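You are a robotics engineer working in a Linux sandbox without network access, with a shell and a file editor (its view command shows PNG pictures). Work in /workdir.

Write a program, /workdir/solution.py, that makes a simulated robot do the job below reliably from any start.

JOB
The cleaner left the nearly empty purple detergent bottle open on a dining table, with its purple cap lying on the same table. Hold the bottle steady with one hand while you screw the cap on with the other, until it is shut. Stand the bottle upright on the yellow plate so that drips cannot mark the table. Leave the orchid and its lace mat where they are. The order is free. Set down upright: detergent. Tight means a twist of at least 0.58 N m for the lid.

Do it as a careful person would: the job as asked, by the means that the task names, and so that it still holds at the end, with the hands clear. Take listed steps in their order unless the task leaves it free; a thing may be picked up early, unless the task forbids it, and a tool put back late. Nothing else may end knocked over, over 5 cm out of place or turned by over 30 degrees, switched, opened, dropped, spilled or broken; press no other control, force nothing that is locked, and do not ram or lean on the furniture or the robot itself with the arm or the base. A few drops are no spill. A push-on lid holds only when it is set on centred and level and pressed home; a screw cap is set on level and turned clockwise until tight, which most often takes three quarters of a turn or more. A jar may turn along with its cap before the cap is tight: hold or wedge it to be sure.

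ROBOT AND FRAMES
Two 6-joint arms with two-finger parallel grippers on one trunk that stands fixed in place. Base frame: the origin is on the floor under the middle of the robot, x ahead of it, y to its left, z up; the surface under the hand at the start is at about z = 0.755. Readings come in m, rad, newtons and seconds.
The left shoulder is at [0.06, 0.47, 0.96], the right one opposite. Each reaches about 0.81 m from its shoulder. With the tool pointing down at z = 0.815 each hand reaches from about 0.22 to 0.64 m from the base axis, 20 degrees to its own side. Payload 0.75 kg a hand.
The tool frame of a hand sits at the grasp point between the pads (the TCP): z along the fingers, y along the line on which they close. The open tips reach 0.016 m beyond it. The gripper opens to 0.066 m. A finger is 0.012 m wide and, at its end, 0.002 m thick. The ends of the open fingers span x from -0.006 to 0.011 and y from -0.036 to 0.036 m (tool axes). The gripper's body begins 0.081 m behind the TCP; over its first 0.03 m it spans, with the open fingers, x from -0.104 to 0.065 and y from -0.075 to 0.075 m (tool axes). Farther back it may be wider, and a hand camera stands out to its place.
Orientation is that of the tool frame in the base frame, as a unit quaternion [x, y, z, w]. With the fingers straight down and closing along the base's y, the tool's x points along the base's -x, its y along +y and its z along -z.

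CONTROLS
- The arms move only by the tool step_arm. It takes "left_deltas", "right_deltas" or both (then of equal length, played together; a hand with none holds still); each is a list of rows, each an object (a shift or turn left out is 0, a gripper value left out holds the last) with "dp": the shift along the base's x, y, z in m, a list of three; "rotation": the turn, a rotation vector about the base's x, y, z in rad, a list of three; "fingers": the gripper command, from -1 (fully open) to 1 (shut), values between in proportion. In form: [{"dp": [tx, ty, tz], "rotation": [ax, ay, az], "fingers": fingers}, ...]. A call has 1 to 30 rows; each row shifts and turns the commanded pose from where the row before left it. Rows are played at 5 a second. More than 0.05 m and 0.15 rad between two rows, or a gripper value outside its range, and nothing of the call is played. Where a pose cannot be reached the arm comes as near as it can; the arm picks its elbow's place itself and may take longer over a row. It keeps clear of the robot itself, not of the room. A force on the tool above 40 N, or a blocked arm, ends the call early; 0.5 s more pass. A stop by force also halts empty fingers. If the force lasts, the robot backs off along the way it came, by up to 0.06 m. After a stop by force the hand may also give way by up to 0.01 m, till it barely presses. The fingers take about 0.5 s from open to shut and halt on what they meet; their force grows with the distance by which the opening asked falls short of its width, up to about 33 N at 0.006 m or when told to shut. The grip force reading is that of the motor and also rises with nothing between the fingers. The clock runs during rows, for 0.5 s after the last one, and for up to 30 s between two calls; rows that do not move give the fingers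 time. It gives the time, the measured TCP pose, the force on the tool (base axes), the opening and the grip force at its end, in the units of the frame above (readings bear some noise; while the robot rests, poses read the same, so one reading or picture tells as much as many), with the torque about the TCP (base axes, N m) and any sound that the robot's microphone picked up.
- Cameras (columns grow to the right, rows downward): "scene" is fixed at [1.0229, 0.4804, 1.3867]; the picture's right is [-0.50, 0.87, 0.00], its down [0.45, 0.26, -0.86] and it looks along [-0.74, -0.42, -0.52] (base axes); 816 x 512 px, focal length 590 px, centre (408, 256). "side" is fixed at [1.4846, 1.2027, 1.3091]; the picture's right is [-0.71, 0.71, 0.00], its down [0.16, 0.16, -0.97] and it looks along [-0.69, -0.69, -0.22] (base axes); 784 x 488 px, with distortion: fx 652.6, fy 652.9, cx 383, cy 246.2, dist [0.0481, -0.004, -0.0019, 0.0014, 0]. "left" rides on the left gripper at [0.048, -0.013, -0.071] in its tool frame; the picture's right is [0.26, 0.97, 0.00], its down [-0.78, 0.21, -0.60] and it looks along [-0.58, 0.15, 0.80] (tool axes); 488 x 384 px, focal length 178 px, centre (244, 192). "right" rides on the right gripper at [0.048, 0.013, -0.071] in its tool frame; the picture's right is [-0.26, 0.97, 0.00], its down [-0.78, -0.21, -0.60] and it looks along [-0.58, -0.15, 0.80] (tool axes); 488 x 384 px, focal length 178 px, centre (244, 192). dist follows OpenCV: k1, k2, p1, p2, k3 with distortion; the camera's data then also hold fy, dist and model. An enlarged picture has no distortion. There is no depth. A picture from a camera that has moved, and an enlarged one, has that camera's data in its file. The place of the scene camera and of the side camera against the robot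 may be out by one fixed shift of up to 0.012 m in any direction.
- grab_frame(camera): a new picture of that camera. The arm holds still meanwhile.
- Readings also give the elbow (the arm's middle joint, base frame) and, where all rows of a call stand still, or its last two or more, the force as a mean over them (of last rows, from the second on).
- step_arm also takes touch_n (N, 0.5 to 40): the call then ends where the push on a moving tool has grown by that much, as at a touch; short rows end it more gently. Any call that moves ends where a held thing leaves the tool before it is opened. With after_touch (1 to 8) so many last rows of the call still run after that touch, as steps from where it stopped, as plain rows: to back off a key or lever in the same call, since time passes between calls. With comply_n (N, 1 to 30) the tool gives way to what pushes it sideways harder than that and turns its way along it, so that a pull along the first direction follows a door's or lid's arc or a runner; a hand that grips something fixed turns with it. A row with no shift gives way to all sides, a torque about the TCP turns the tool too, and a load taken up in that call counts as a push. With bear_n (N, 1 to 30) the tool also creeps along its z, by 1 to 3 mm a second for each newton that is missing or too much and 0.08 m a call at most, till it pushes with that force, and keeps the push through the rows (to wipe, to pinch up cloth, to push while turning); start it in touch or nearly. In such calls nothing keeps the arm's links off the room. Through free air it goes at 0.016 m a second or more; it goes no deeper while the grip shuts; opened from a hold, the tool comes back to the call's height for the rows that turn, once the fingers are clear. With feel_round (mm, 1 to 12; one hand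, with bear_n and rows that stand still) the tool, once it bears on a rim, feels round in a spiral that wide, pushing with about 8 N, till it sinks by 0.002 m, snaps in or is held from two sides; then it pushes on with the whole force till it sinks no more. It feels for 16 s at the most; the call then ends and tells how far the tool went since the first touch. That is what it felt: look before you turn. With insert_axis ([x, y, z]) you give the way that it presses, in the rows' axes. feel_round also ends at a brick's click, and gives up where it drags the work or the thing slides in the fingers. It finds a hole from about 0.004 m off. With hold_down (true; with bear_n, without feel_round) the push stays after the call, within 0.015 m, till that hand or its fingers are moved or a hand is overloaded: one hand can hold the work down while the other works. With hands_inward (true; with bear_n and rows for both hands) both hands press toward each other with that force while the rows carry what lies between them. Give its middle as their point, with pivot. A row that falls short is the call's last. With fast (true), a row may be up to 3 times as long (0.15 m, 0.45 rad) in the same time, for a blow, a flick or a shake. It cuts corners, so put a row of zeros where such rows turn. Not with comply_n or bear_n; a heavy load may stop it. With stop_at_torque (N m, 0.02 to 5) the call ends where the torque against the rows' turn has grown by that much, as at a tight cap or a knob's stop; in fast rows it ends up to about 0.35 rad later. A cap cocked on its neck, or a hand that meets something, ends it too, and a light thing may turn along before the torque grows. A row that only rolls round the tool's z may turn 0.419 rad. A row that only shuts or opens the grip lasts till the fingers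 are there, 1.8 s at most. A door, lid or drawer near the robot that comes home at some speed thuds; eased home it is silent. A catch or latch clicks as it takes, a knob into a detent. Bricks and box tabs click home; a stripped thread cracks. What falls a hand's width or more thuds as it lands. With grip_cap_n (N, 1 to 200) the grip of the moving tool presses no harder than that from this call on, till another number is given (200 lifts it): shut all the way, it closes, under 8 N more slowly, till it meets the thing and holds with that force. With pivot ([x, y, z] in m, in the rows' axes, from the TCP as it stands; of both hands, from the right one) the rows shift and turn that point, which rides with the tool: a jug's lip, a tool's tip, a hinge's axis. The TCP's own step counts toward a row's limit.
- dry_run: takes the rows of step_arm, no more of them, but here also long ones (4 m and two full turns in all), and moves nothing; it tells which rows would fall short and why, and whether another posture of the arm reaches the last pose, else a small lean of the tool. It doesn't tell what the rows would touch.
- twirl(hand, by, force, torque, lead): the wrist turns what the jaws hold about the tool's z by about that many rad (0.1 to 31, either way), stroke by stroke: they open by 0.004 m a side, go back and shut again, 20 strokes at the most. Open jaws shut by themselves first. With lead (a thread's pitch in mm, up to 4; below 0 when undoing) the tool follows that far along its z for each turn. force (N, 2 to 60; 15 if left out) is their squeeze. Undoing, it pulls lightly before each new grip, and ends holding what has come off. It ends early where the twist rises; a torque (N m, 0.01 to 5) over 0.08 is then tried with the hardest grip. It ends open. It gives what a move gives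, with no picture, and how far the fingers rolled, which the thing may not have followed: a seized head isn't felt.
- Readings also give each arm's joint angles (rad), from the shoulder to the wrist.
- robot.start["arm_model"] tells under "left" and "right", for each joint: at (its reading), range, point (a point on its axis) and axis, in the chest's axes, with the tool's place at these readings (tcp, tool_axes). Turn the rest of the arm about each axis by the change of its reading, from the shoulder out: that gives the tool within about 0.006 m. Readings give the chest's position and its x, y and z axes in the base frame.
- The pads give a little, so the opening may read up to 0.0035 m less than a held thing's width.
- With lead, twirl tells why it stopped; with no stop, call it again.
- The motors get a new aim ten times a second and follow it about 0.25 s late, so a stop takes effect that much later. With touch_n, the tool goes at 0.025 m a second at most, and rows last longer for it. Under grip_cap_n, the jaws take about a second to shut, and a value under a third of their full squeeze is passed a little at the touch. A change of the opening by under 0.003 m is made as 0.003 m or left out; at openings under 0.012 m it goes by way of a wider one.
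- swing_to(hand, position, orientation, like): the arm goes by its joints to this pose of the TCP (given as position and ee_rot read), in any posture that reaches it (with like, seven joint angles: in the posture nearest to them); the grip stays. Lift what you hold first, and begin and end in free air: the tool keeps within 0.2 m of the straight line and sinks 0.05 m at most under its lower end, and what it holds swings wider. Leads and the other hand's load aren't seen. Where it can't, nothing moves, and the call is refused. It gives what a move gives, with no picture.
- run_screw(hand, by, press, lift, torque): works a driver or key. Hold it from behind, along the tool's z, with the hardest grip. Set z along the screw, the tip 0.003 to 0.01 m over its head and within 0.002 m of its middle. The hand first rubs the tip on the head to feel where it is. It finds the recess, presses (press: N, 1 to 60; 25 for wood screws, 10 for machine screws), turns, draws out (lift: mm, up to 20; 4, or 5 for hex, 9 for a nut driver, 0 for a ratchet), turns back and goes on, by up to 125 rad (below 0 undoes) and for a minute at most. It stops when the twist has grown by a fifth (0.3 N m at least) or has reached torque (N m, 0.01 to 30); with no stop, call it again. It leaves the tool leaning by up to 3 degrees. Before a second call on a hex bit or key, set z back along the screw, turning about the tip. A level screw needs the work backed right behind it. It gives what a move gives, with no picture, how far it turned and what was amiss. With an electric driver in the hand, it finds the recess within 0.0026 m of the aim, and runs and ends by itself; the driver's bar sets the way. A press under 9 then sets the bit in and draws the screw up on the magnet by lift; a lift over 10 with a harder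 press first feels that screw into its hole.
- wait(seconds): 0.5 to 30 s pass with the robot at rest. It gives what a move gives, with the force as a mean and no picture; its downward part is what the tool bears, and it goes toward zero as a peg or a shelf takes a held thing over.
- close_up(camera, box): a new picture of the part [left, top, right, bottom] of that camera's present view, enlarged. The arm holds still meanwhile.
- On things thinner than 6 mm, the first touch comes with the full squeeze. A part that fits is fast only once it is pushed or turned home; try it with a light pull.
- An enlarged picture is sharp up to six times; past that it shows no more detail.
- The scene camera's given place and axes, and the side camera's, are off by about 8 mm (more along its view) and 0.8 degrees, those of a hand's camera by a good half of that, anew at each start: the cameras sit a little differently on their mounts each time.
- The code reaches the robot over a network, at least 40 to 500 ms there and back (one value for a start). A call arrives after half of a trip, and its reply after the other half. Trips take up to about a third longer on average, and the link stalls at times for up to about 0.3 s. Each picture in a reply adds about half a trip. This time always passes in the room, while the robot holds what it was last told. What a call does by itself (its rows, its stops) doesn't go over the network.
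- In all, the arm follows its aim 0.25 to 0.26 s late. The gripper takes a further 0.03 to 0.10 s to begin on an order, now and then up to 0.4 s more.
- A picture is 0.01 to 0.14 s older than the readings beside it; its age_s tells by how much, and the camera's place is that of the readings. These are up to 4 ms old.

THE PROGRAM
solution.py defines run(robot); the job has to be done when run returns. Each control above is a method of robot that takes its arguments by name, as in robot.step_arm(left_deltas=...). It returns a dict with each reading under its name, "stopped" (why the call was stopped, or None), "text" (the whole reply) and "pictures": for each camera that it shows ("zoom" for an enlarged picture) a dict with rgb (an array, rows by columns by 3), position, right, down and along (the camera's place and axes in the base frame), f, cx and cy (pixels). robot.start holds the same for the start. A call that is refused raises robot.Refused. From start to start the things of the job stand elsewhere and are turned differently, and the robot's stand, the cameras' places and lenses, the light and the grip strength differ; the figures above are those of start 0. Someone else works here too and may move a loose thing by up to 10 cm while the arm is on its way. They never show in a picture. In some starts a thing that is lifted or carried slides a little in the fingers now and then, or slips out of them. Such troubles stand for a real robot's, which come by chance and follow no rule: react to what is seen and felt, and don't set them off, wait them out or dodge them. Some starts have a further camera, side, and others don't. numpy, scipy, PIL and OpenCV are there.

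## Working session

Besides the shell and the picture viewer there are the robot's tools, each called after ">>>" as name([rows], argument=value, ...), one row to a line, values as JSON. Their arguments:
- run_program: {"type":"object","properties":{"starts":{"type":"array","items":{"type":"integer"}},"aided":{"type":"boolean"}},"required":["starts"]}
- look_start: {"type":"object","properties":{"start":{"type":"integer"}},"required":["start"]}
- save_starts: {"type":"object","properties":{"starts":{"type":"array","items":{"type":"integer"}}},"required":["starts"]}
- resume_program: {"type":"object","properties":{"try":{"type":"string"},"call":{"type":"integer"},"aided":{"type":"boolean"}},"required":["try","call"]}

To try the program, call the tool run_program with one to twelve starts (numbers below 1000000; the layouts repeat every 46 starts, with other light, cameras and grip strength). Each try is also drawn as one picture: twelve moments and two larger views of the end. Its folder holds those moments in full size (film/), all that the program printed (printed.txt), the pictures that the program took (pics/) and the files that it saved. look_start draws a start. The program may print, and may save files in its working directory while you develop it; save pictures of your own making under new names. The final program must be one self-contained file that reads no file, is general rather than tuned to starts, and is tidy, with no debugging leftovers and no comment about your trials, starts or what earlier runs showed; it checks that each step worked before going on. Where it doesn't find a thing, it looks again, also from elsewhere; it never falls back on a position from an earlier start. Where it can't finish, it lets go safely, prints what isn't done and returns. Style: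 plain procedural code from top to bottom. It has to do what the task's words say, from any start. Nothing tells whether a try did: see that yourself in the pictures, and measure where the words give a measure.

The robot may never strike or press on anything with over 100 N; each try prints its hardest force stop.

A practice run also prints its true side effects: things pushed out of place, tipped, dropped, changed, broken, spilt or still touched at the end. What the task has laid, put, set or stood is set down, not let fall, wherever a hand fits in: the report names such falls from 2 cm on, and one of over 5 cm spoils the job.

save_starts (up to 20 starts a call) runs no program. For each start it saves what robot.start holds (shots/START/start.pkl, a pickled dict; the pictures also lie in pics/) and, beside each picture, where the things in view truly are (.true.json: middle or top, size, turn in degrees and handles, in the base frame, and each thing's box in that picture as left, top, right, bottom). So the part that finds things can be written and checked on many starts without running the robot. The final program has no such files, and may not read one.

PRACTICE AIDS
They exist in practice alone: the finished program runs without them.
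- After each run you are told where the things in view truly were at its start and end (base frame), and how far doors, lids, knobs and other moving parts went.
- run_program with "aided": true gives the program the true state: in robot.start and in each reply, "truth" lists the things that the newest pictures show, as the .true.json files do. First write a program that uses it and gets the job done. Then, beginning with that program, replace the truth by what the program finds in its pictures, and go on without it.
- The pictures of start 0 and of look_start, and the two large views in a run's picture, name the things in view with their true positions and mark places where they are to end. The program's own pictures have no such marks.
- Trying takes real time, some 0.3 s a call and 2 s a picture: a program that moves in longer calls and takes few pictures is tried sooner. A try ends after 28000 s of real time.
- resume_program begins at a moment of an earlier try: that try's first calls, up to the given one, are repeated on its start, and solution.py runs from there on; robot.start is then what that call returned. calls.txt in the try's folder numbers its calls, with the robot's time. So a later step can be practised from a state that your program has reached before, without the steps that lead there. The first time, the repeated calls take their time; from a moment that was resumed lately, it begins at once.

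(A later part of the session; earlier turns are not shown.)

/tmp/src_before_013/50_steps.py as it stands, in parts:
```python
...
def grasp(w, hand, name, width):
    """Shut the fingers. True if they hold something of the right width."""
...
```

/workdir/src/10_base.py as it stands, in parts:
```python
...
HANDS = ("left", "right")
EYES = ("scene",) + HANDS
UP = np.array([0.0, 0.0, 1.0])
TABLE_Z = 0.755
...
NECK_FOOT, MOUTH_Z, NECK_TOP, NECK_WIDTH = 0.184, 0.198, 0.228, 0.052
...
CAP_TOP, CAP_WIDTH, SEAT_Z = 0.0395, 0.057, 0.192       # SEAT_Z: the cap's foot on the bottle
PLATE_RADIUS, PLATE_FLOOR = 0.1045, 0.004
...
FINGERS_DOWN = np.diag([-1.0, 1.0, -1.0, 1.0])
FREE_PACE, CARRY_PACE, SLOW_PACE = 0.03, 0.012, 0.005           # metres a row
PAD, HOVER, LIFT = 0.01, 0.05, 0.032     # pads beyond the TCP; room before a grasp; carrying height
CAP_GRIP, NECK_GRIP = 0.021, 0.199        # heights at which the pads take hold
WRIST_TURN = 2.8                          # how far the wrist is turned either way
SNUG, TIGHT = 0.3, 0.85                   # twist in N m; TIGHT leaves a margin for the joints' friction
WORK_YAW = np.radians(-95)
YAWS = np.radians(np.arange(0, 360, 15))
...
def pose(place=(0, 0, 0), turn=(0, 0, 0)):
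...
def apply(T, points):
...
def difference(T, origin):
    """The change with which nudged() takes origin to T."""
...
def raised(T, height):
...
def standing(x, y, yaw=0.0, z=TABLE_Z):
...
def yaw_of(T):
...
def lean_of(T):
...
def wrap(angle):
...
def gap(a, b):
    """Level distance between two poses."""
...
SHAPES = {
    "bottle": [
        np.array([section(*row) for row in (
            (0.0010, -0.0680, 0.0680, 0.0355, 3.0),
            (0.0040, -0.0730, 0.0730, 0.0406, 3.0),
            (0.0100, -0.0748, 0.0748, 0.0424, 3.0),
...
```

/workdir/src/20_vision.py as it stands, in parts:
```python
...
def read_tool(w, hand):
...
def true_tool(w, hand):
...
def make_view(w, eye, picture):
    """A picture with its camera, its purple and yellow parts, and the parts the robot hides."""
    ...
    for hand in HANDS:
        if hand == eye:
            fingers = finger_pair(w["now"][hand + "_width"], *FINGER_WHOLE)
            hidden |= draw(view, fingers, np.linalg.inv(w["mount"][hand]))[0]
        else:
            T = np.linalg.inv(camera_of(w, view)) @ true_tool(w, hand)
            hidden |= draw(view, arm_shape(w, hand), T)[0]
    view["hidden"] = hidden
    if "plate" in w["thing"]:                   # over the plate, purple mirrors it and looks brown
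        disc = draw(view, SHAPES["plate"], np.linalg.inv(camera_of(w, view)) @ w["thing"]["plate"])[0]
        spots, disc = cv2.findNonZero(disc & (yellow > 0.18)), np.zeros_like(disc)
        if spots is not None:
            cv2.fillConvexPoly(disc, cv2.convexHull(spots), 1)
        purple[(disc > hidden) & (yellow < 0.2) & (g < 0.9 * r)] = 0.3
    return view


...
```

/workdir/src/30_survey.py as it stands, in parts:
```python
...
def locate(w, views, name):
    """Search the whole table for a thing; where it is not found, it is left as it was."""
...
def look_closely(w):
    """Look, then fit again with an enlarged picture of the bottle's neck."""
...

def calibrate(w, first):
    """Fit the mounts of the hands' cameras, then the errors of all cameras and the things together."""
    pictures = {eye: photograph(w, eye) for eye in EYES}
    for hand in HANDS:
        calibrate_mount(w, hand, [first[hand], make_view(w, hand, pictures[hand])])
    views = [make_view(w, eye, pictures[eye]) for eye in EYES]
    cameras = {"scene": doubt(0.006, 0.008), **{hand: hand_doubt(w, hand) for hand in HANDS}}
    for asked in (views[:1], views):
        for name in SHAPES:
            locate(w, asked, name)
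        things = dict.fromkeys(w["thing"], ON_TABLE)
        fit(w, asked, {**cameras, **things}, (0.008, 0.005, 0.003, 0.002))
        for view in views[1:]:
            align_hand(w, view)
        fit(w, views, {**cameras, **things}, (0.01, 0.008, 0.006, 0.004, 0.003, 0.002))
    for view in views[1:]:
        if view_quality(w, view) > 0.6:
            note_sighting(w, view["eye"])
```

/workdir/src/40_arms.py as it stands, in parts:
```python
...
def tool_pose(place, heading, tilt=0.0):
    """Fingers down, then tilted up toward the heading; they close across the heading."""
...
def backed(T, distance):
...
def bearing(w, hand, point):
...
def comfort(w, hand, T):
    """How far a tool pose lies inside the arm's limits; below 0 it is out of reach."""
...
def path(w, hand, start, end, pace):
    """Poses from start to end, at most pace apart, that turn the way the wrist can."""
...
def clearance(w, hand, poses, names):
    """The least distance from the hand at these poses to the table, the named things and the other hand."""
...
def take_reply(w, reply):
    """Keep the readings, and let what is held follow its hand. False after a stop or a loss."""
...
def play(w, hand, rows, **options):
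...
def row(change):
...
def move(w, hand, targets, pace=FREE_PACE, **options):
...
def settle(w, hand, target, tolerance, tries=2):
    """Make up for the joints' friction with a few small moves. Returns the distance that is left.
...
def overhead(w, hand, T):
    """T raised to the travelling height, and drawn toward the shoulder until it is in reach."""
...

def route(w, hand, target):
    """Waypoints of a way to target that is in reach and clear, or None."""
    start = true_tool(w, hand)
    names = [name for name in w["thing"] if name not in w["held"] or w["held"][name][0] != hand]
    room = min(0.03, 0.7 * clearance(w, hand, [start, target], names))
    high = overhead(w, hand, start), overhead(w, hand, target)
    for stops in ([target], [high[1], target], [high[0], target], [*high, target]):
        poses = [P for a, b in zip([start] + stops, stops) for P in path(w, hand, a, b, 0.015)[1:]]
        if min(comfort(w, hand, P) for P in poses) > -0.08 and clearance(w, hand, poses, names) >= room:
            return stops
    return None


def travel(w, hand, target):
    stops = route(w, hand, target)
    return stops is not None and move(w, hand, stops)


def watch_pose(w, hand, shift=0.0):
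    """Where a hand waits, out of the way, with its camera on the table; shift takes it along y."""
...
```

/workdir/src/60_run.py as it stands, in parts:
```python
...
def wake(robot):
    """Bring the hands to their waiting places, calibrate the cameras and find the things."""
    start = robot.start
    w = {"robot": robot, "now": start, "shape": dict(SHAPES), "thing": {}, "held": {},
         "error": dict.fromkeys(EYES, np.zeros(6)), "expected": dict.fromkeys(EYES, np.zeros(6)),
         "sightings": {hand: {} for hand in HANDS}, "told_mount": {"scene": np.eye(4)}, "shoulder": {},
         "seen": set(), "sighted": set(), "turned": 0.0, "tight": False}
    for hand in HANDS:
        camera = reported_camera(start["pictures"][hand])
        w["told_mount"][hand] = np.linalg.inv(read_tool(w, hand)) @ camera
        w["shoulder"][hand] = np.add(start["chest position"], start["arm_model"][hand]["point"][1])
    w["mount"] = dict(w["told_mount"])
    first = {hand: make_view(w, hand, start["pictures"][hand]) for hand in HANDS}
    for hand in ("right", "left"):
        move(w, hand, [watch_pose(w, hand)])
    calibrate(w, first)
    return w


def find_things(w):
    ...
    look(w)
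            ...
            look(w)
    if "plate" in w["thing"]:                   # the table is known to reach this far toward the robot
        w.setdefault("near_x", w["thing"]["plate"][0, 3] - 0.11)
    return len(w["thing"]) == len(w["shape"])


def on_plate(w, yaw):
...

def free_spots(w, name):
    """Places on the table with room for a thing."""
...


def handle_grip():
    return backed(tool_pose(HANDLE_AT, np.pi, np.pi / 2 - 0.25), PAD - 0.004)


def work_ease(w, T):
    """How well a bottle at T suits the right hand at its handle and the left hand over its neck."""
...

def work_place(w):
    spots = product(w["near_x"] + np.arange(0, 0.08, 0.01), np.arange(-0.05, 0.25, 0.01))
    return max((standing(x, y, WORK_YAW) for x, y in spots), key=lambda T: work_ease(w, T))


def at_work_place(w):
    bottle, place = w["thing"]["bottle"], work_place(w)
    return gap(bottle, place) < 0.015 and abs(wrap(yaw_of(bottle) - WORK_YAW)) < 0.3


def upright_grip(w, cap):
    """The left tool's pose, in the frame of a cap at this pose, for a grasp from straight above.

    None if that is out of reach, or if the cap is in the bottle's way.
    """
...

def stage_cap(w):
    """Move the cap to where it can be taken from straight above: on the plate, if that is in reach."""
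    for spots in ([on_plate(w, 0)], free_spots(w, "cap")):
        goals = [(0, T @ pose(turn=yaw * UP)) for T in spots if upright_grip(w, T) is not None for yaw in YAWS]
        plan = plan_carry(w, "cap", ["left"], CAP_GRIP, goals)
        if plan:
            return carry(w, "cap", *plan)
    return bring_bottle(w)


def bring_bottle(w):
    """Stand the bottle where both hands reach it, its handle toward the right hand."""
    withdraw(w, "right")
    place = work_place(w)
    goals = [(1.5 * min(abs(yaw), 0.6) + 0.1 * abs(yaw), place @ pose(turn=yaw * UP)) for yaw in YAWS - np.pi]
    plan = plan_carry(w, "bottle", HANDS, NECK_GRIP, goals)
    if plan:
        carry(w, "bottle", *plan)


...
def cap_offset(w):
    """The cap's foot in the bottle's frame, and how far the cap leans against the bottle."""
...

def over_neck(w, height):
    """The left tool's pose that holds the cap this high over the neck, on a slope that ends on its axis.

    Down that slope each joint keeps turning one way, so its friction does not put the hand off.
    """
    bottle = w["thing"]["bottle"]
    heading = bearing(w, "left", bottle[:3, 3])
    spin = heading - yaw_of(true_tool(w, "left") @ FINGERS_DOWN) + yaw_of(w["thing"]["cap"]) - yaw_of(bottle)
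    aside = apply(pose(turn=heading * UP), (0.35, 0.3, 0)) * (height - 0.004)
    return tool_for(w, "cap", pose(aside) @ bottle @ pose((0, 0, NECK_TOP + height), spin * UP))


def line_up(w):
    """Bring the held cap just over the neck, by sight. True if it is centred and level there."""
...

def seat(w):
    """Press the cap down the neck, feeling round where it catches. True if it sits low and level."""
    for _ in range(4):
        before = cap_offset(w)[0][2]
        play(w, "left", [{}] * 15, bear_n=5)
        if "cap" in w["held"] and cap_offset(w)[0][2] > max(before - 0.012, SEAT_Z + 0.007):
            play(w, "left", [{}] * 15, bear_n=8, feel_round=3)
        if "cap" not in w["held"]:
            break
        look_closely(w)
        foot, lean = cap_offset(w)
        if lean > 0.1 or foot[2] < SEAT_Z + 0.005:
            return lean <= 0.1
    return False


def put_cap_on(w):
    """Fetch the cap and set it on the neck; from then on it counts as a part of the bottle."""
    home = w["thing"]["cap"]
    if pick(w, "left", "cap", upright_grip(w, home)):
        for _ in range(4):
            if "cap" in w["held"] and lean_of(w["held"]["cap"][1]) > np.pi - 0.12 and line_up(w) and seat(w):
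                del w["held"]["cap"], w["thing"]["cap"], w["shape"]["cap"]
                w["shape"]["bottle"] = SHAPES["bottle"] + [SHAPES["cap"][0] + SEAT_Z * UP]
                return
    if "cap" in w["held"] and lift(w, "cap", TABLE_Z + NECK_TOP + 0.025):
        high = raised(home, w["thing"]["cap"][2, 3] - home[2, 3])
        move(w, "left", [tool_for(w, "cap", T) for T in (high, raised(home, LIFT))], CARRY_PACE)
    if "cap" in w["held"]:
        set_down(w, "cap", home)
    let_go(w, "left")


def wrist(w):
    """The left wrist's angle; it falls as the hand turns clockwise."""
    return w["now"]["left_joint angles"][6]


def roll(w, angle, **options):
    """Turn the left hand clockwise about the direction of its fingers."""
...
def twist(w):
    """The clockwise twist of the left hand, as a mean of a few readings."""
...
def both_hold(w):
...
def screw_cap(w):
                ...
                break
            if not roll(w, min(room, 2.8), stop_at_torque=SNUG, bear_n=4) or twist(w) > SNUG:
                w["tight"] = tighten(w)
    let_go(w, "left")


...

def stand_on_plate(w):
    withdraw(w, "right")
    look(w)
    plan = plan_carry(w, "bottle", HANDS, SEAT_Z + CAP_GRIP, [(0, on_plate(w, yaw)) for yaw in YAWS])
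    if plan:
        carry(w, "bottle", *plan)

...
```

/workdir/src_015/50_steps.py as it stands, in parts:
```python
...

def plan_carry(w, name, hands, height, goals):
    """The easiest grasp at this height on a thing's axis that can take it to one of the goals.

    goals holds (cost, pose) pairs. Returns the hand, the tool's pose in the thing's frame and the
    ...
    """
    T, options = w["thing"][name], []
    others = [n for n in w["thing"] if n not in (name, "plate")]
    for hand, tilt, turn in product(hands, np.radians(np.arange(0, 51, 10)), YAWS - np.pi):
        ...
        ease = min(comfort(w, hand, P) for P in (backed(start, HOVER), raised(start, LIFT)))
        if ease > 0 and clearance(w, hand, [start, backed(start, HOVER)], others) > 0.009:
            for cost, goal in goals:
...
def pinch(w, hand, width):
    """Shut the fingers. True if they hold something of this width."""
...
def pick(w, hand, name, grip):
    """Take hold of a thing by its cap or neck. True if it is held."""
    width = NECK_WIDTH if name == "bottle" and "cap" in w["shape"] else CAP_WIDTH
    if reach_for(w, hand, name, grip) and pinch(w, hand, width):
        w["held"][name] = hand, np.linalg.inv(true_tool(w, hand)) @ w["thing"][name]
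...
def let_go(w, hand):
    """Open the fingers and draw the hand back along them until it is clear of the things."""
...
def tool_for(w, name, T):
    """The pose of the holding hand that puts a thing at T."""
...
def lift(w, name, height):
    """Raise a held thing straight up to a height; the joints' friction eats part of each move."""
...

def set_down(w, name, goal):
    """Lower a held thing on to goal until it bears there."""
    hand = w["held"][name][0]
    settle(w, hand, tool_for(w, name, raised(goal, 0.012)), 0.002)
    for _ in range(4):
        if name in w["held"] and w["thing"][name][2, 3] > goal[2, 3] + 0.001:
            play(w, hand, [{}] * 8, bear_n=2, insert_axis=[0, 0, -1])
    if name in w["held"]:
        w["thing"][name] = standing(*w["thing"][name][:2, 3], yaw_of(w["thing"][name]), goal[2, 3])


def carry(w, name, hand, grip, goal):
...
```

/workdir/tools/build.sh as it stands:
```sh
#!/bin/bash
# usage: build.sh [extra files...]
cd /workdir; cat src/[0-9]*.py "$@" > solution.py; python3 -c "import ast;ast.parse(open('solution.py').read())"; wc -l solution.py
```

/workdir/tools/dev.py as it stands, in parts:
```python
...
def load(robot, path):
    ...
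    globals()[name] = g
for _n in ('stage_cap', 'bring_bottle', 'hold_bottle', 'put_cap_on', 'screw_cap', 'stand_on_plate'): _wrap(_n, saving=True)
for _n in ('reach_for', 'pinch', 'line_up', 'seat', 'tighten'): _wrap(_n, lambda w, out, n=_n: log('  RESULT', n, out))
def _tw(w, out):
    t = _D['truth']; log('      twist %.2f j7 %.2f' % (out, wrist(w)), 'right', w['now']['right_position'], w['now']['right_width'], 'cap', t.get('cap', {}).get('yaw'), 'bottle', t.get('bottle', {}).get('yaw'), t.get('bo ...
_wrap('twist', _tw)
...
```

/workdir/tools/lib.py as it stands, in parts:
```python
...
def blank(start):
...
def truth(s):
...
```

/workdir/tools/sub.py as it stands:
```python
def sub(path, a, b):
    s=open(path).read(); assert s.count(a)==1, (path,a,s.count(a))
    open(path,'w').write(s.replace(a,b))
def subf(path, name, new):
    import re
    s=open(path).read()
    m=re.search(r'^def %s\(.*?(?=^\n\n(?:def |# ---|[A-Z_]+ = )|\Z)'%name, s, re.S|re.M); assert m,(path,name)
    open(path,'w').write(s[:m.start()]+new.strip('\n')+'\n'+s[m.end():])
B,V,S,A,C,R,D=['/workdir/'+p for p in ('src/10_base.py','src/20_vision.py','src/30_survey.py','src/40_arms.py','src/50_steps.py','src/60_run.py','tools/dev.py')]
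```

View /tmp/m.png

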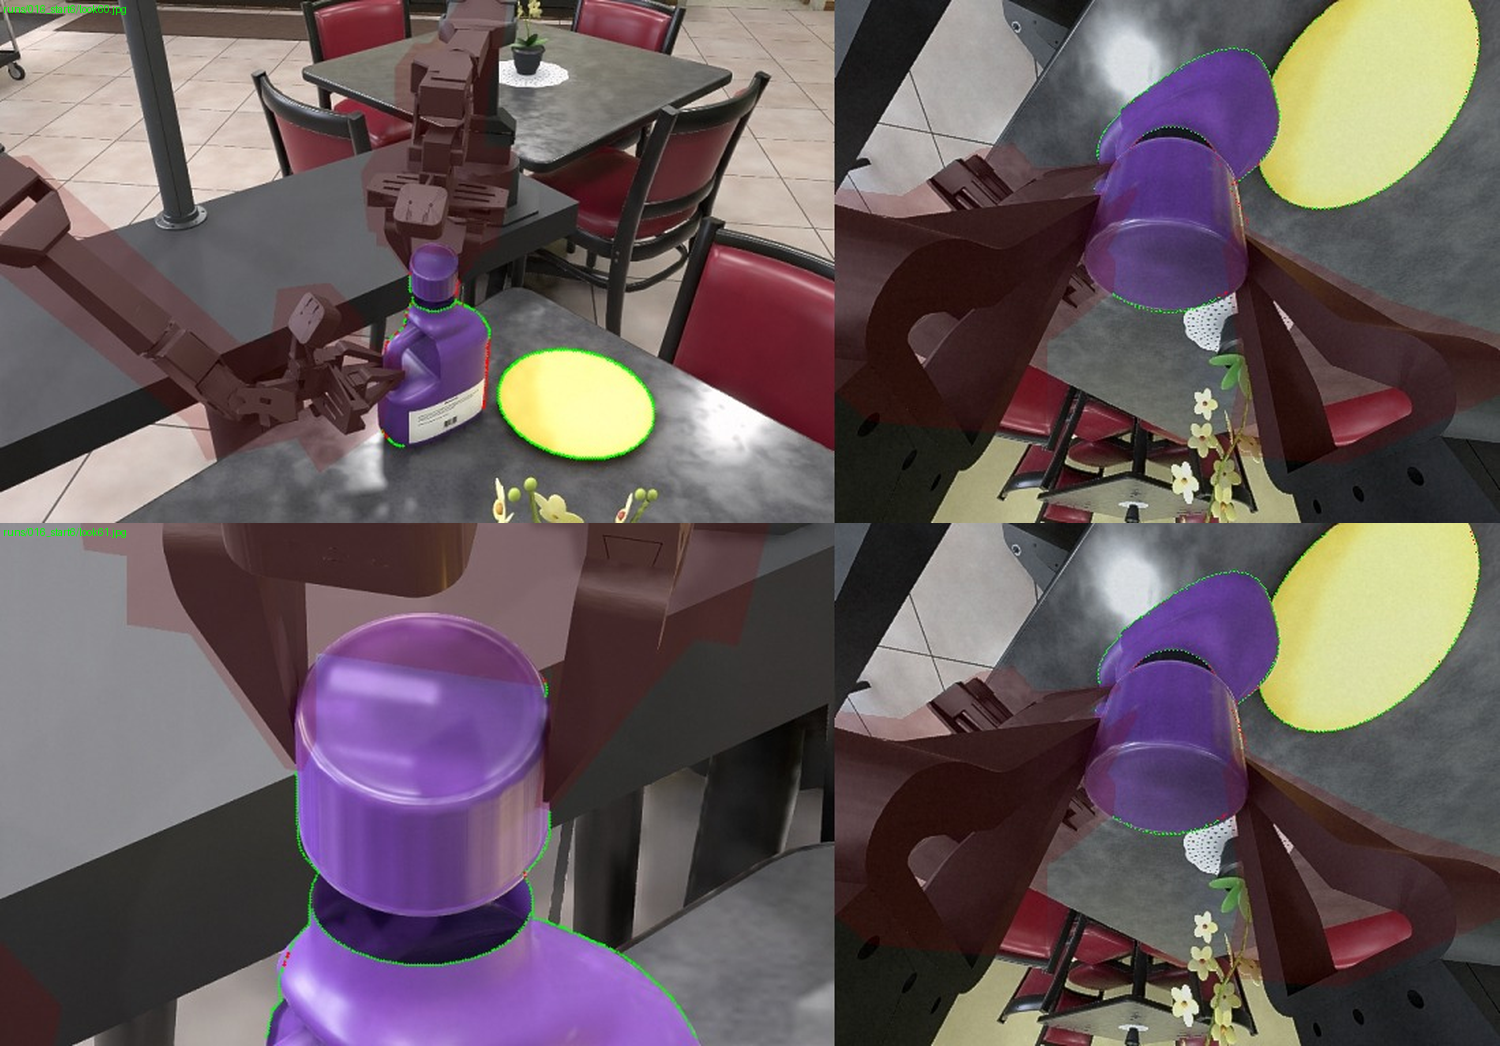

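```bash
cd /workdir && cat > /tmp/e3.py <<'E'
exec(open('/workdir/tools/sub.py').read())
subf(C,'reach_for','''
def has_moved(w, things):
    """Whether anything is no longer where it was."""
    changes = [difference(w["thing"][name], T) for name, T in things.items() if name in w["thing"]]
    return len(changes) < len(things) or any(
        np.linalg.norm(change[:3]) > 0.012 or np.linalg.norm(change[3:]) > 0.25 for change in changes)


def reach_for(w, hand, name, grip):
    """Bring the open fingers round a thing, by sight. False if anything moves or the hand is stopped."""
    things = dict(w["thing"])
    way = route(w, hand, backed(things[name] @ grip, HOVER))
    if way is None:
        return False
    for k in range(0, len(way), 5):
        if k:
            look(w)
        if has_moved(w, things) or not move(w, hand, way[k:k + 5]):
            return False
    for distance in (HOVER, 0.7 * HOVER):
        settle(w, hand, backed(w["thing"][name] @ grip, distance), 0.003)
        look(w)
        if name not in w["seen"] or hand not in w["sighted"] or has_moved(w, things):
            return False
    target = w["thing"][name] @ grip
    settle(w, hand, backed(target, 0.6 * HOVER), 0.0015)
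    return move(w, hand, [target], SLOW_PACE) and settle(w, hand, target, 0.002) < 0.004
''')
subf(A,'route','''
def route(w, hand, target):
    """The poses of a way to target that is in reach and clear, or None."""
    start = true_tool(w, hand)
    names = [name for name in w["thing"] if name not in w["held"] or w["held"][name][0] != hand]
    room = min(0.03, 0.7 * clearance(w, hand, [start, target], names))
    high = overhead(w, hand, start), overhead(w, hand, target)
    for stops in ([target], [high[1], target], [high[0], target], [*high, target]):
        poses = [P for a, b in zip([start] + stops, stops) for P in path(w, hand, a, b, 0.9 * FREE_PACE)[1:]]
        if min(comfort(w, hand, P) for P in poses) > -0.08 and clearance(w, hand, poses, names) >= room:
            return poses
    return None
''')
subf(A,'travel','''
def travel(w, hand, target):
    way = route(w, hand, target)
    return way is not None and move(w, hand, way)
''')
sub(R,"PAD - 0.004)","-0.002)")
subf(R,'over_neck','''
def over_neck(w, height):
    """The left tool's pose that holds the cap this high over the neck, on a slope that ends on its axis.

    Down that slope each joint keeps turning one way, so its friction does not put the hand off. The
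    fingers close along the arm, since the cap cannot tip that way if it catches on the rim.
    """
    bottle = w["thing"]["bottle"]
    heading = bearing(w, "left", bottle[:3, 3])
    spin = yaw_of(w["thing"]["cap"]) - yaw_of(true_tool(w, "left") @ FINGERS_DOWN) + heading + np.pi / 2
    aside = apply(pose(turn=heading * UP), (0.35, 0.25, 0)) * (height - 0.004) * (1 + 30 * height)
    return tool_for(w, "cap", pose(aside) @ bottle @ pose((0, 0, NECK_TOP + height), (spin - yaw_of(bottle)) * UP))
''')
subf(R,'line_up','''
def line_up(w, tolerance):
    """Bring the held cap just over the neck, by sight. True if it is centred and level there."""
    if not (lift(w, "cap", TABLE_Z + NECK_TOP + 0.035) and move(w, "left", [over_neck(w, 0.04)], CARRY_PACE)):
        return False
    for step in range(16):
        if step == 0 or cap_offset(w)[0][2] < NECK_TOP + 0.011:
            look_closely(w)
        foot, lean = cap_offset(w)
        height = min(foot[2] - NECK_TOP, 0.045)
        if height < 0.006:
            return np.linalg.norm(foot[:2]) < tolerance and lean < 0.035 and {"bottle", "cap"} <= w["seen"]
        if not move(w, "left", [over_neck(w, max(min(0.75 * height, height - 0.003), 0.004))], SLOW_PACE):
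            break
    return False
''')
subf(R,'seat','''
def seat(w):
    """Press the cap down the neck, feeling round if it catches. True if it sits low and level."""
    for press in ({"bear_n": 5}, {"bear_n": 8, "feel_round": 3}, {"bear_n": 5}):
        if "cap" in w["held"] and cap_offset(w)[0][2] > SEAT_Z + 0.005:
            play(w, "left", [{}] * 15, **press)
    if "cap" not in w["held"]:
        return False
    look_closely(w)
    foot, lean = cap_offset(w)
    return foot[2] < SEAT_Z + 0.006 and lean < 0.1
''')
subf(R,'put_cap_on','''
def put_cap_on(w):
    """Fetch the cap and set it on the neck; from then on it counts as a part of the bottle.

    If that fails the cap may have tipped between the fingers, so it is set down for a new grasp.
    """
    home = w["thing"]["cap"]
    if (pick(w, "left", "cap", upright_grip(w, home))
            and any(line_up(w, tolerance) for tolerance in (0.001, 0.0012, 0.0016, 0.002)) and seat(w)):
        del w["held"]["cap"], w["thing"]["cap"], w["shape"]["cap"]
        w["shape"]["bottle"] = SHAPES["bottle"] + [SHAPES["cap"][0] + SEAT_Z * UP]
        return
    if gap(home, w["thing"]["plate"]) < PLATE_RADIUS + CAP_WIDTH / 2:
        home = on_plate(w, yaw_of(home))
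    if lift(w, "cap", TABLE_Z + NECK_TOP + 0.025):
        high = raised(home, w["thing"]["cap"][2, 3] - home[2, 3])
        move(w, "left", [tool_for(w, "cap", T) for T in (high, raised(home, LIFT))], CARRY_PACE)
    if "cap" in w["held"]:
        set_down(w, "cap", home)
    let_go(w, "left")
''')
subf(R,'tighten','''
def play_both(w, changes):
    rows = {hand + "_deltas": [row(change / 2)] * 2 + [{}] for hand, change in zip(HANDS, changes)}
    return take_reply(w, w["robot"].step_arm(**rows))


def tighten(w):
    """Turn on in small steps while the twist grows, then take the strain off. True if it got tight.

    The arms give way to the twist, so each step also presses both hands back to their places.
    """
    places = np.array([w["now"][hand + "_position"] for hand in HANDS])
    strain, felt = np.zeros((2, 6)), [0.0]
    for step in range(30):
        if (np.mean(felt[-2:]) >= TIGHT or (felt[-1] < SNUG and step > 8) or wrist(w) < -WRIST_TURN
                or not both_hold(w)):
            break
        push = np.zeros((2, 6))
        push[:, :2] = (places - [w["now"][hand + "_position"] for hand in HANDS])[:, :2].clip(-0.003, 0.003)
        strain += push
        push[0, 3:] = read_tool(w, "left")[:3, 2] * 0.03 * (felt[-1] < TIGHT)
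        play_both(w, push)
        felt.append(twist(w))
    tight = np.mean(felt[-2:]) >= TIGHT and both_hold(w)
    play_both(w, -strain)
    for _ in range(10):
        if twist(w) < SNUG:
            break
        roll(w, -0.03)
    return tight
''')
sub(R,'''            if not roll(w, min(room, 2.8), stop_at_torque=SNUG, bear_n=4) or twist(w) > SNUG:
                w["tight"] = tighten(w)
''','''            before = wrist(w)
            free = roll(w, min(room, 2.8), stop_at_torque=SNUG, bear_n=4) and twist(w) < SNUG
            w["turned"] += before - wrist(w)
            if not free and w["turned"] < LEAST_TURN:   # cocked: back out of the thread and start again
                roll(w, -min(w["turned"] + 0.5, WRIST_TURN - wrist(w)))
                w["turned"] = 0.0
            elif not free:
                w["tight"] = tighten(w)
''')
sub(B,"WORK_YAW = ","LEAST_TURN = 2.0                          # a cap that binds before this turn is cocked\nWORK_YAW = ")
sub(D,"'right', w['now']['right_position'], w['now']['right_width'],","'right', np.array(w['now']['right_position']) * 1000, w['now']['right_width'], 'left', np.array(w['now']['left_position']) * 1000, w['now']['left_width'], 'rF', np.array(w['now']['right_wrist_force']),")
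E
python3 /tmp/e3.py && tools/build.sh tools/dev.py && cat > tools/plansim.py <<'E'
exec(open('/workdir/tools/lib.py').read())
import collections
st=pickle.load(open('/workdir/shots/0/start.pkl','rb'))
def world(b,c,p,near):
    w=blank(st); w['shoulder']={h:np.add(st['chest position'],st['arm_model'][h]['point'][1]) for h in HANDS}
    w['now']=dict(st); w['near_x']=near
    for h in HANDS:
        T=watch_pose(w,h); w['now'][h+'_position']=T[:3,3]; w['now'][h+'_ee_rot']=Rotation.from_matrix(T[:3,:3]).as_quat()
    w['thing']={'bottle':b,'cap':c,'plate':p}; w['tight']=False; w['turned']=0; return w
LOG=[]
def carry(w,name,hand,grip,goal):
    G=w['thing'][name]@grip
    LOG.append('%s:%s%d>(%.0f,%.0f)'%(name[0],hand[0],round(np.degrees(np.pi-lean_of(G))),goal[0,3]*100,goal[1,3]*100)); w['thing'][name]=goal
def withdraw(w,h): pass
def look(w): pass
def simulate(w):
    LOG.clear()
    for _ in range(8):
        n=len(LOG)
        if upright_grip(w,w['thing']['cap']) is None: stage_cap(w)
        elif not at_work_place(w): bring_bottle(w)
        else:
            if route(w,'right',backed(w['thing']['bottle']@handle_grip(),HOVER)) is None: return 'no route to handle'
            if route(w,'left',backed(w['thing']['cap']@upright_grip(w,w['thing']['cap']),HOVER)) is None: return 'no route to cap'
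            LOG.append('ease %.2f'%work_ease(w,w['thing']['bottle']))
            del w['thing']['cap'], w['shape']['cap']; w['shape']['bottle']=SHAPES['bottle']+[SHAPES['cap'][0]+SEAT_Z*UP]; w['tight']=True
            for _ in range(3):
                if gap(w['thing']['bottle'],w['thing']['plate'])>.01: stand_on_plate(w)
            return 'ok' if gap(w['thing']['bottle'],w['thing']['plate'])<.01 else 'no plan to plate'
        if len(LOG)==n: return 'stuck'
    return 'loop'
rng=np.random.default_rng(int(sys.argv[1])); N=int(sys.argv[2]); res=collections.Counter()
for k in range(N):
    t=truth(k%20); P={n:np.array(t[n]['centre'][:2]) for n in t}; near=P['plate'][0]-.11; yaw=np.radians(t['bottle']['yaw']) if k<20 and sys.argv[1]=='0' else rng.uniform(-3.14,3.14)
    who=None if k<20 and sys.argv[1]=='0' else ['bottle','cap','plate'][rng.integers(3)]
    orchid=P['plate']+(.25,-.26); edge=P['plate'][0]-.2; rad={'bottle':.07,'cap':.03,'plate':.105}
    while who:
        a=rng.uniform(0,6.28); q=P[who]+rng.uniform(.04,.1)*np.array([np.cos(a),np.sin(a)])
        if q[0]-rad[who]>edge and np.linalg.norm(q-orchid)>rad[who]+.08 and all(np.linalg.norm(q-P[o])>rad[who]+rad[o]+.005 for o in P if o!=who): P[who]=q; break
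    w=world(standing(*P['bottle'],yaw),standing(*P['cap']),standing(*P['plate']),near)
    r=simulate(w); res[r]+=1
    if r!='ok' or not who: print(k%20,who,r,{n:np.round(P[n]*1000) for n in P},'%.0f'%np.degrees(yaw),'near %.3f'%near,*LOG)
print(res)
E
(python3 tools/plansim.py 0 100 > /tmp/p0.txt & python3 tools/plansim.py 1 100 > /tmp/p1.txt; wait); sed -E "s/array//g; s/'//g; s/ +/ /g" /tmp/p0.txt /tmp/p1.txt
```

```text
1402 solution.py
0 None ok {bottle: ([461., -48.]), plate: ([481., 269.]), cap: ([516., 92.])} 32 near 0.371 c:l10>(48,27) b:l40>(37,10) ease 0.27 b:l0>(48,27)
1 None ok {bottle: ([429., 56.]), plate: ([481., 339.]), cap: ([516., 163.])} -82 near 0.371 c:l0>(48,34) b:l10>(37,13) ease 0.42 b:l0>(48,34)
2 None ok {bottle: ([493., -39.]), plate: ([516., 304.]), cap: ([552., 127.])} 162 near 0.406 c:l10>(52,30) b:l40>(41,13) ease 0.29 b:l0>(52,30)
3 None ok {bottle: ([388., 53.]), plate: ([445., 304.]), cap: ([481., 127.])} 162 near 0.335 c:l30>(44,30) b:l10>(36,11) ease 0.35 b:l0>(44,30)
4 None ok {bottle: ([502., -52.]), plate: ([516., 304.]), cap: ([552., 127.])} -119 near 0.406 c:l10>(52,30) b:l40>(41,13) ease 0.29 b:l0>(52,30)
5 None ok {bottle: ([480., -83.]), plate: ([552., 339.]), cap: ([587., 163.])} 61 near 0.442 c:l10>(55,34) b:l50>(44,16) b:l0>(44,16) ease 0.23 b:l0>(55,34)
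6 None ok {bottle: ([419., -44.]), plate: ([481., 269.]), cap: ([516., 92.])} -68 near 0.371 c:l10>(48,27) b:l30>(37,10) ease 0.27 b:l0>(48,27)
7 None ok {bottle: ([460., -26.]), plate: ([552., 339.]), cap: ([587., 163.])} -5 near 0.442 c:l10>(55,34) b:l30>(44,16) ease 0.23 b:l0>(55,34)
8 None ok {bottle: ([414., 18.]), plate: ([481., 339.]), cap: ([516., 163.])} 69 near 0.371 c:l0>(48,34) b:l10>(37,13) ease 0.42 b:l0>(48,34)
9 None ok {bottle: ([387., -18.]), plate: ([481., 339.]), cap: ([516., 163.])} -178 near 0.371 c:l0>(48,34) b:l20>(37,13) ease 0.42 b:l0>(48,34)
10 None ok {bottle: ([433., -21.]), plate: ([481., 269.]), cap: ([516., 92.])} -131 near 0.371 c:l30>(48,27) b:l30>(37,10) ease 0.27 b:l0>(48,27)
5 bottle stuck {bottle: ([577., -95.]), plate: ([552., 339.]), cap: ([587., 163.])} -5 near 0.442 c:l10>(55,34)Traceback (most recent call last):
  File "/workdir/tools/plansim.py", line 38, in <module>
    a=rng.uniform(0,6.28); q=P[who]+rng.uniform(.04,.1)*np.array([np.cos(a),np.sin(a)])
                             ~^^^^^
KeyError: 'cap'
Traceback (most recent call last):
  File "/workdir/tools/plansim.py", line 40, in <module>
    w=world(standing(*P['bottle'],yaw),standing(*P['cap']),standing(*P['plate']),near)
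                                                 ~^^^^^^^
KeyError: 'cap'
```

```bash
cd /workdir && sed -i "s/; near=P\['plate'\]\[0\]-.11;/; P.setdefault('cap',P['plate']+(.035,-.177)); near=P['plate'][0]-.11;/" tools/plansim.py && python3 - <<'E'
exec(open('/workdir/tools/lib.py').read())
print([(s,sorted(truth(s))) for s in range(20) if len(truth(s))<3])
E
(python3 tools/plansim.py 0 200 > /tmp/p0.txt & python3 tools/plansim.py 1 200 > /tmp/p1.txt; wait); sed -E "s/array//g; s/'//g; s/ +/ /g" /tmp/p0.txt /tmp/p1.txt | tail -n +12
```

```text
[(11, ['bottle', 'plate'])]
11 None ok {bottle: ([457., -30.]), plate: ([552., 339.]), cap: ([587., 162.])} 147 near 0.442 c:l10>(55,34) b:l30>(44,16) ease 0.23 b:l0>(55,34)
12 None ok {bottle: ([470., 8.]), plate: ([481., 339.]), cap: ([516., 163.])} -22 near 0.371 c:l0>(48,34) b:l30>(37,13) ease 0.42 b:l0>(48,34)
13 None ok {bottle: ([456., -25.]), plate: ([552., 339.]), cap: ([587., 163.])} 69 near 0.442 c:l10>(55,34) b:l30>(44,16) b:l0>(44,16) ease 0.23 b:l0>(55,34)
14 None ok {bottle: ([378., 6.]), plate: ([481., 339.]), cap: ([516., 163.])} -26 near 0.371 c:l0>(48,34) b:l10>(37,13) ease 0.42 b:l0>(48,34)
15 None ok {bottle: ([453., -81.]), plate: ([516., 304.]), cap: ([552., 127.])} -83 near 0.406 c:l10>(52,30) b:l40>(41,13) ease 0.29 b:l0>(52,30)
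16 None ok {bottle: ([429., -6.]), plate: ([481., 269.]), cap: ([516., 92.])} 92 near 0.371 c:l30>(48,27) b:l20>(37,10) b:l0>(37,10) ease 0.27 b:l0>(48,27)
17 None ok {bottle: ([426., 21.]), plate: ([516., 304.]), cap: ([552., 127.])} -19 near 0.406 c:l10>(52,30) b:l20>(41,13) ease 0.29 b:l0>(52,30)
18 None ok {bottle: ([466., -78.]), plate: ([481., 269.]), cap: ([516., 92.])} -145 near 0.371 c:l10>(48,27) b:r40>(37,10) ease 0.27 b:l0>(48,27)
19 None ok {bottle: ([503., -76.]), plate: ([516., 304.]), cap: ([552., 127.])} -138 near 0.406 c:l10>(52,30) b:l50>(41,13) ease 0.29 b:l0>(52,30)
5 plate loop {bottle: ([480., -83.]), plate: ([644., 323.]), cap: ([587., 163.])} -126 near 0.442 b:l50>(44,16) b:l0>(44,16) b:l0>(44,16) b:l0>(44,16) b:l0>(44,16) b:l0>(44,16) b:l0>(44,16) b:l0>(44,16)
7 plate loop {bottle: ([460., -26.]), plate: ([650., 326.]), cap: ([587., 163.])} 73 near 0.442 b:l30>(44,16) b:l0>(44,16) b:l0>(44,16) b:l0>(44,16) b:l0>(44,16) b:l0>(44,16) b:l0>(44,16) b:l0>(44,16)
17 cap loop {bottle: ([426., 21.]), plate: ([516., 304.]), cap: ([524., 72.])} 71 near 0.406 b:l20>(41,13) b:l0>(41,13) b:l0>(41,13) b:l0>(41,13) b:l0>(41,13) b:l0>(41,13) b:l0>(41,13) b:l0>(41,13)
13 plate loop {bottle: ([456., -25.]), plate: ([608., 336.]), cap: ([587., 163.])} -64 near 0.442 b:l30>(44,16) b:l0>(44,16) b:l0>(44,16) b:l0>(44,16) b:l0>(44,16) b:l0>(44,16) b:l0>(44,16) b:l0>(44,16)
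5 cap loop {bottle: ([480., -83.]), plate: ([552., 339.]), cap: ([654., 97.])} -121 near 0.442 b:l50>(44,16) b:l0>(44,16) b:l0>(44,16) b:l0>(44,16) b:l0>(44,16) b:l0>(44,16) b:l0>(44,16) b:l0>(44,16)
17 cap loop {bottle: ([426., 21.]), plate: ([516., 304.]), cap: ([537., 48.])} -178 near 0.406 b:l20>(41,13) b:l0>(41,13) b:l0>(41,13) b:l0>(41,13) b:l0>(41,13) b:l0>(41,13) b:l0>(41,13) b:l0>(41,13)
Counter({ok: 194, loop: 6})
5 bottle stuck {bottle: ([577., -95.]), plate: ([552., 339.]), cap: ([587., 163.])} -5 near 0.442 c:l10>(55,34)
11 plate loop {bottle: ([457., -30.]), plate: ([613., 371.]), cap: ([587., 162.])} 150 near 0.442 b:l30>(44,16) b:l0>(44,16) b:l0>(44,16) b:l0>(44,16) b:l0>(44,16) b:l0>(44,16) b:l0>(44,16) b:l0>(44,16)
5 bottle stuck {bottle: ([ 516., -171.]), plate: ([552., 339.]), cap: ([587., 163.])} 118 near 0.442 c:l10>(55,34)
13 plate loop {bottle: ([456., -25.]), plate: ([603., 381.]), cap: ([587., 163.])} -89 near 0.442 b:l30>(44,16) b:l0>(44,16) b:l0>(44,16) b:l0>(44,16) b:l0>(44,16) b:l0>(44,16) b:l0>(44,16) b:l0>(44,16)
7 plate loop {bottle: ([460., -26.]), plate: ([593., 348.]), cap: ([587., 163.])} 79 near 0.442 b:l30>(44,16) b:l0>(44,16) b:l0>(44,16) b:l0>(44,16) b:l0>(44,16) b:l0>(44,16) b:l0>(44,16) b:l0>(44,16)
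11 bottle stuck {bottle: ([520., -97.]), plate: ([552., 339.]), cap: ([587., 162.])} -153 near 0.442 c:l10>(55,34)
5 bottle stuck {bottle: ([ 517., -129.]), plate: ([552., 339.]), cap: ([587., 163.])} -41 near 0.442 c:l10>(55,34)
13 plate loop {bottle: ([456., -25.]), plate: ([618., 318.]), cap: ([587., 163.])} 156 near 0.442 b:l30>(44,16) b:l0>(44,16) b:l0>(44,16) b:l0>(44,16) b:l0>(44,16) b:l0>(44,16) b:l0>(44,16) b:l0>(44,16)
Counter({ok: 192, stuck: 4, loop: 4})
```

```bash
cd /workdir && cat > /tmp/e4.py <<'E'
exec(open('/workdir/tools/sub.py').read())
sub(C,'''def plan_carry(w, name, hands, height, goals):
    """The easiest grasp at this height on a thing's axis that can take it to one of the goals.
''','''def hold_of(w, name):
    """The height on a thing's axis at which it is grasped, and its width there."""
    if name == "cap":
        return CAP_GRIP, CAP_WIDTH
    return (NECK_GRIP, NECK_WIDTH) if "cap" in w["shape"] else (SEAT_Z + CAP_GRIP, CAP_WIDTH)


def plan_carry(w, name, hands, goals):
    """The easiest grasp of a thing that can take it to one of the goals.
''')
sub(C,'''    T, options = w["thing"][name], []
''','''    T, height, options = w["thing"][name], hold_of(w, name)[0], []
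''')
sub(C,'''    width = NECK_WIDTH if name == "bottle" and "cap" in w["shape"] else CAP_WIDTH
    if reach_for(w, hand, name, grip) and pinch(w, hand, width):''','''    if reach_for(w, hand, name, grip) and pinch(w, hand, hold_of(w, name)[1]):''')
sub(C,'''            set_down(w, name, goal)
    let_go(w, hand)
''','''            set_down(w, name, goal)
    let_go(w, hand)


def bring(w, name, hands, goals):
    """Carry a thing to one of the goals, given as (cost, pose). False if no way is found."""
    plan = plan_carry(w, name, hands, goals)
    if plan:
        carry(w, name, *plan)
    return plan is not None
''')
sub(R,'''    calibrate(w, first)
    return w
''','''    calibrate(w, first)
    return w
''')
subf(R,'free_spots','''
def table_spots(w, xs, ys):
    """Places on the table, counted from where the plate stood at first."""
    return [standing(*w["landmark"][:2, 3] + offset, WORK_YAW) for offset in product(xs, ys)]


def free_spots(w, name):
    """Other places on the table with room for a thing."""
    radius = {"bottle": 0.075, "cap": 0.04, "plate": PLATE_RADIUS}
    return [T for T in table_spots(w, (-0.11, -0.05, 0.01), np.arange(-0.4, 0.06, 0.05))
            if all(gap(T, P) > (0.04 if other == name else radius[name] + radius[other])
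                   for other, P in w["thing"].items())]


def turned_all_ways(spots):
    return [(cost, T @ pose(turn=yaw * UP)) for cost, T in spots for yaw in YAWS]


def shift(w, name, toward):
    """Move a thing with either hand to a free spot, the nearer to a place the better."""
    return bring(w, name, HANDS, turned_all_ways((10 * gap(T, toward), T) for T in free_spots(w, name))[::2])
''')
subf(R,'work_place','''
def work_place(w):
    spots = table_spots(w, np.arange(-0.11, -0.03, 0.01), np.arange(-0.35, -0.05, 0.01))
    return max(spots, key=lambda T: work_ease(w, T))
''')
subf(R,'at_work_place','''
def at_work_place(w):
    """Whether the bottle stands well enough; with a loose cap on it, it is not lifted if that can be helped."""
    bottle, place = w["thing"]["bottle"], work_place(w)
    if "cap" not in w["shape"]:
        return work_ease(w, bottle) > 0
    return (gap(bottle, place) < 0.03 and abs(wrap(yaw_of(bottle) - WORK_YAW)) < 0.3
            and work_ease(w, bottle) > work_ease(w, place) - 0.12)
''')
subf(R,'stage_cap','''
def stage_cap(w):
    """Move the cap to where it can be taken from straight above: on the plate, if that is in reach."""
    for spots in ([on_plate(w, 0)], free_spots(w, "cap")):
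        if bring(w, "cap", ["left"], turned_all_ways((0, T) for T in spots if upright_grip(w, T) is not None)):
            return True
    return (not at_work_place(w) and bring_bottle(w)) or shift(w, "cap", w["landmark"]) or shift(
        w, "bottle", standing(0, -0.2))
''')
subf(R,'bring_bottle','''
def bring_bottle(w):
    """Stand the bottle where both hands reach it, its handle toward the right hand; if need be in stages."""
    withdraw(w, "right")
    place = work_place(w)
    goals = [(1.5 * min(abs(yaw), 0.6) + 0.1 * abs(yaw), place @ pose(turn=yaw * UP)) for yaw in YAWS - np.pi]
    return bring(w, "bottle", HANDS, goals) or shift(w, "bottle", place)
''')
subf(R,'stand_on_plate','''
def stand_on_plate(w):
    withdraw(w, "right")
    look(w)
    return bring(w, "bottle", HANDS, turned_all_ways([(0, on_plate(w, 0))])) or shift(w, "bottle", w["landmark"])
''')
sub(R,'''    if "plate" in w["thing"]:                   # the table is known to reach this far toward the robot
        w.setdefault("near_x", w["thing"]["plate"][0, 3] - 0.11)
''','''    if "plate" in w["thing"]:
        w.setdefault("landmark", w["thing"]["plate"])
''')
sub(R,'''    first = {hand: make_view(w, hand, start["pictures"][hand]) for hand in HANDS}
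''','''    first = {eye: make_view(w, eye, start["pictures"][eye]) for eye in EYES}
    locate(w, [first["scene"]], "plate")
    if "plate" in w["thing"]:
        w["landmark"] = w["thing"].pop("plate")
''')
sub('/workdir/tools/plansim.py',"w['near_x']=near","w['landmark']=near")
sub('/workdir/tools/plansim.py',"near=P['plate'][0]-.11;","near=standing(*P['plate']);")
sub('/workdir/tools/plansim.py',"'near %.3f'%near,","")
sub('/workdir/tools/plansim.py',"if r!='ok' or not who:","if r!='ok' or len(LOG)>5:")
E
python3 /tmp/e4.py && tools/build.sh tools/dev.py && time (python3 tools/plansim.py 0 300 > /tmp/p0.txt & python3 tools/plansim.py 1 300 > /tmp/p1.txt; wait); sed -E "s/array//g; s/'//g; s/ +/ /g" /tmp/p0.txt /tmp/p1.txt
```

```text
1432 solution.py
17 cap ok {bottle: ([426., 21.]), plate: ([516., 304.]), cap: ([524., 72.])} 71 b:l20>(41,13) b:l0>(41,13) b:l30>(41,-5) c:l10>(52,30) b:l30>(41,13) ease 0.28 b:l0>(52,30)
5 cap loop {bottle: ([480., -83.]), plate: ([552., 339.]), cap: ([654., 97.])} -121 b:l50>(44,17) b:l30>(44,-1) b:l30>(44,17) b:l30>(44,-1) b:l30>(44,17) b:l30>(44,-1) b:l30>(44,17) b:l30>(44,-1)
17 cap ok {bottle: ([426., 21.]), plate: ([516., 304.]), cap: ([537., 48.])} -178 b:l20>(41,13) b:l30>(41,-5) c:l20>(52,30) b:l30>(41,13) ease 0.28 b:l0>(52,30)
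Counter({ok: 299, loop: 1})
13 cap loop {bottle: ([456., -25.]), plate: ([552., 339.]), cap: ([673., 137.])} 118 b:l30>(44,17) b:l30>(44,-1) b:l30>(44,17) b:l30>(44,-1) b:l30>(44,17) b:l30>(44,-1) b:l30>(44,17) b:l30>(44,-1)
3 plate ok {bottle: ([388., 53.]), plate: ([454., 377.]), cap: ([481., 127.])} -97 b:l10>(38,12) b:l20>(34,-5) c:l0>(45,38) b:l20>(38,12) ease 0.42 b:l0>(45,38)
11 cap loop {bottle: ([457., -30.]), plate: ([552., 339.]), cap: ([658., 98.])} 173 b:l30>(44,17) b:l30>(44,-1) b:l30>(44,17) b:l30>(44,-1) b:l30>(44,17) b:l30>(44,-1) b:l30>(44,17) b:l30>(44,-1)
Counter({ok: 298, loop: 2})
real	4m42.725s
user	9m12.571s
sys	0m0.244s
```

```bash
cd /workdir && cat > /tmp/d.py <<'E'
import sys; sys.argv=['','5','0']
exec(open('/workdir/tools/plansim.py').read())
w=world(standing(.44,-.01,-1.6),standing(.654,.097),standing(.552,.339),standing(.552,.339))
T=w['thing']['cap']
for tilt in (30,35,40,45,50,55,60):
  for turn in (0,30,60):
    start=backed(tool_pose(apply(T,(0,0,CAP_GRIP)),bearing(w,'left',T[:3,3])+np.radians(turn),np.radians(tilt)),PAD)
    print(tilt,turn,['%.2f'%comfort(w,'left',P) for P in (start,backed(start,HOVER),raised(start,LIFT))],'%.3f'%clearance(w,'left',[start,backed(start,HOVER)],['bottle']), route(w,'left',backed(start,HOVER)) is not None)
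E
python3 /tmp/d.py
```

```text
Counter()
30 0 ['-0.06', '0.18', '-0.06'] 0.010 True
30 30 ['-0.22', '-0.03', '-0.23'] 0.010 True
30 60 ['-0.65', '-0.57', '-0.65'] 0.010 False
35 0 ['0.07', '0.27', '0.09'] 0.009 True
35 30 ['-0.10', '0.13', '-0.10'] 0.009 True
35 60 ['-0.59', '-0.50', '-0.59'] 0.009 False
40 0 ['0.12', '0.16', '0.18'] 0.009 True
40 30 ['-0.00', '0.20', '0.02'] 0.000 True
40 60 ['-0.54', '-0.44', '-0.54'] 0.000 False
45 0 ['0.05', '-0.01', '0.11'] 0.008 True
45 30 ['0.04', '0.23', '0.10'] 0.000 True
45 60 ['-0.50', '-0.39', '-0.50'] 0.000 False
50 0 ['-0.10', '-0.18', '-0.05'] 0.008 False
50 30 ['0.06', '0.24', '0.13'] 0.000 True
50 60 ['-0.48', '-0.36', '-0.46'] 0.000 False
55 0 ['-0.25', '-0.19', '-0.20'] 0.002 False
55 30 ['0.07', '0.24', '0.14'] 0.000 True
55 60 ['-0.46', '-0.33', '-0.43'] 0.000 False
60 0 ['-0.19', '-0.19', '-0.19'] -0.005 False
60 30 ['0.06', '0.23', '0.13'] -0.005 True
60 60 ['-0.45', '-0.32', '-0.42'] -0.005 False
```

```bash
cd /workdir && sed -i 's/backed(start, HOVER)\], others) > 0.009/backed(start, HOVER)], others) > 0.007/' src/50_steps.py && tools/build.sh tools/dev.py && cat > tools/steps.sh <<'E'
#!/bin/bash
# usage: steps.sh NNN -- one line per step for each start of a batch
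for d in /workdir/runs/$1_start*; do echo "=== $(basename $d) anew $(grep -c ANEW $d/dev.txt) bad $(ls $d | grep -c '^bad')"; grep -E "STEP|RESULT|STOP|REFUSED|PLAN" $d/dev.txt | sed -E 's/ +/ /g; s/.*STOP stopped in row/!/; s/\(left hand\): (the )?//; s/RESULT //; s/STEP /@/; s/(reach_for|pinch) True/./; s/PLAN (cap|bottle) //; s/tilt //; s/heading //; s/ goal.*//' | cut -c1-30 | tr '\n' ' ' | sed -E 's/ +/ /g; s/\. \./../g'; echo; done
E
chmod +x tools/steps.sh
```

```text
1432 solution.py
```

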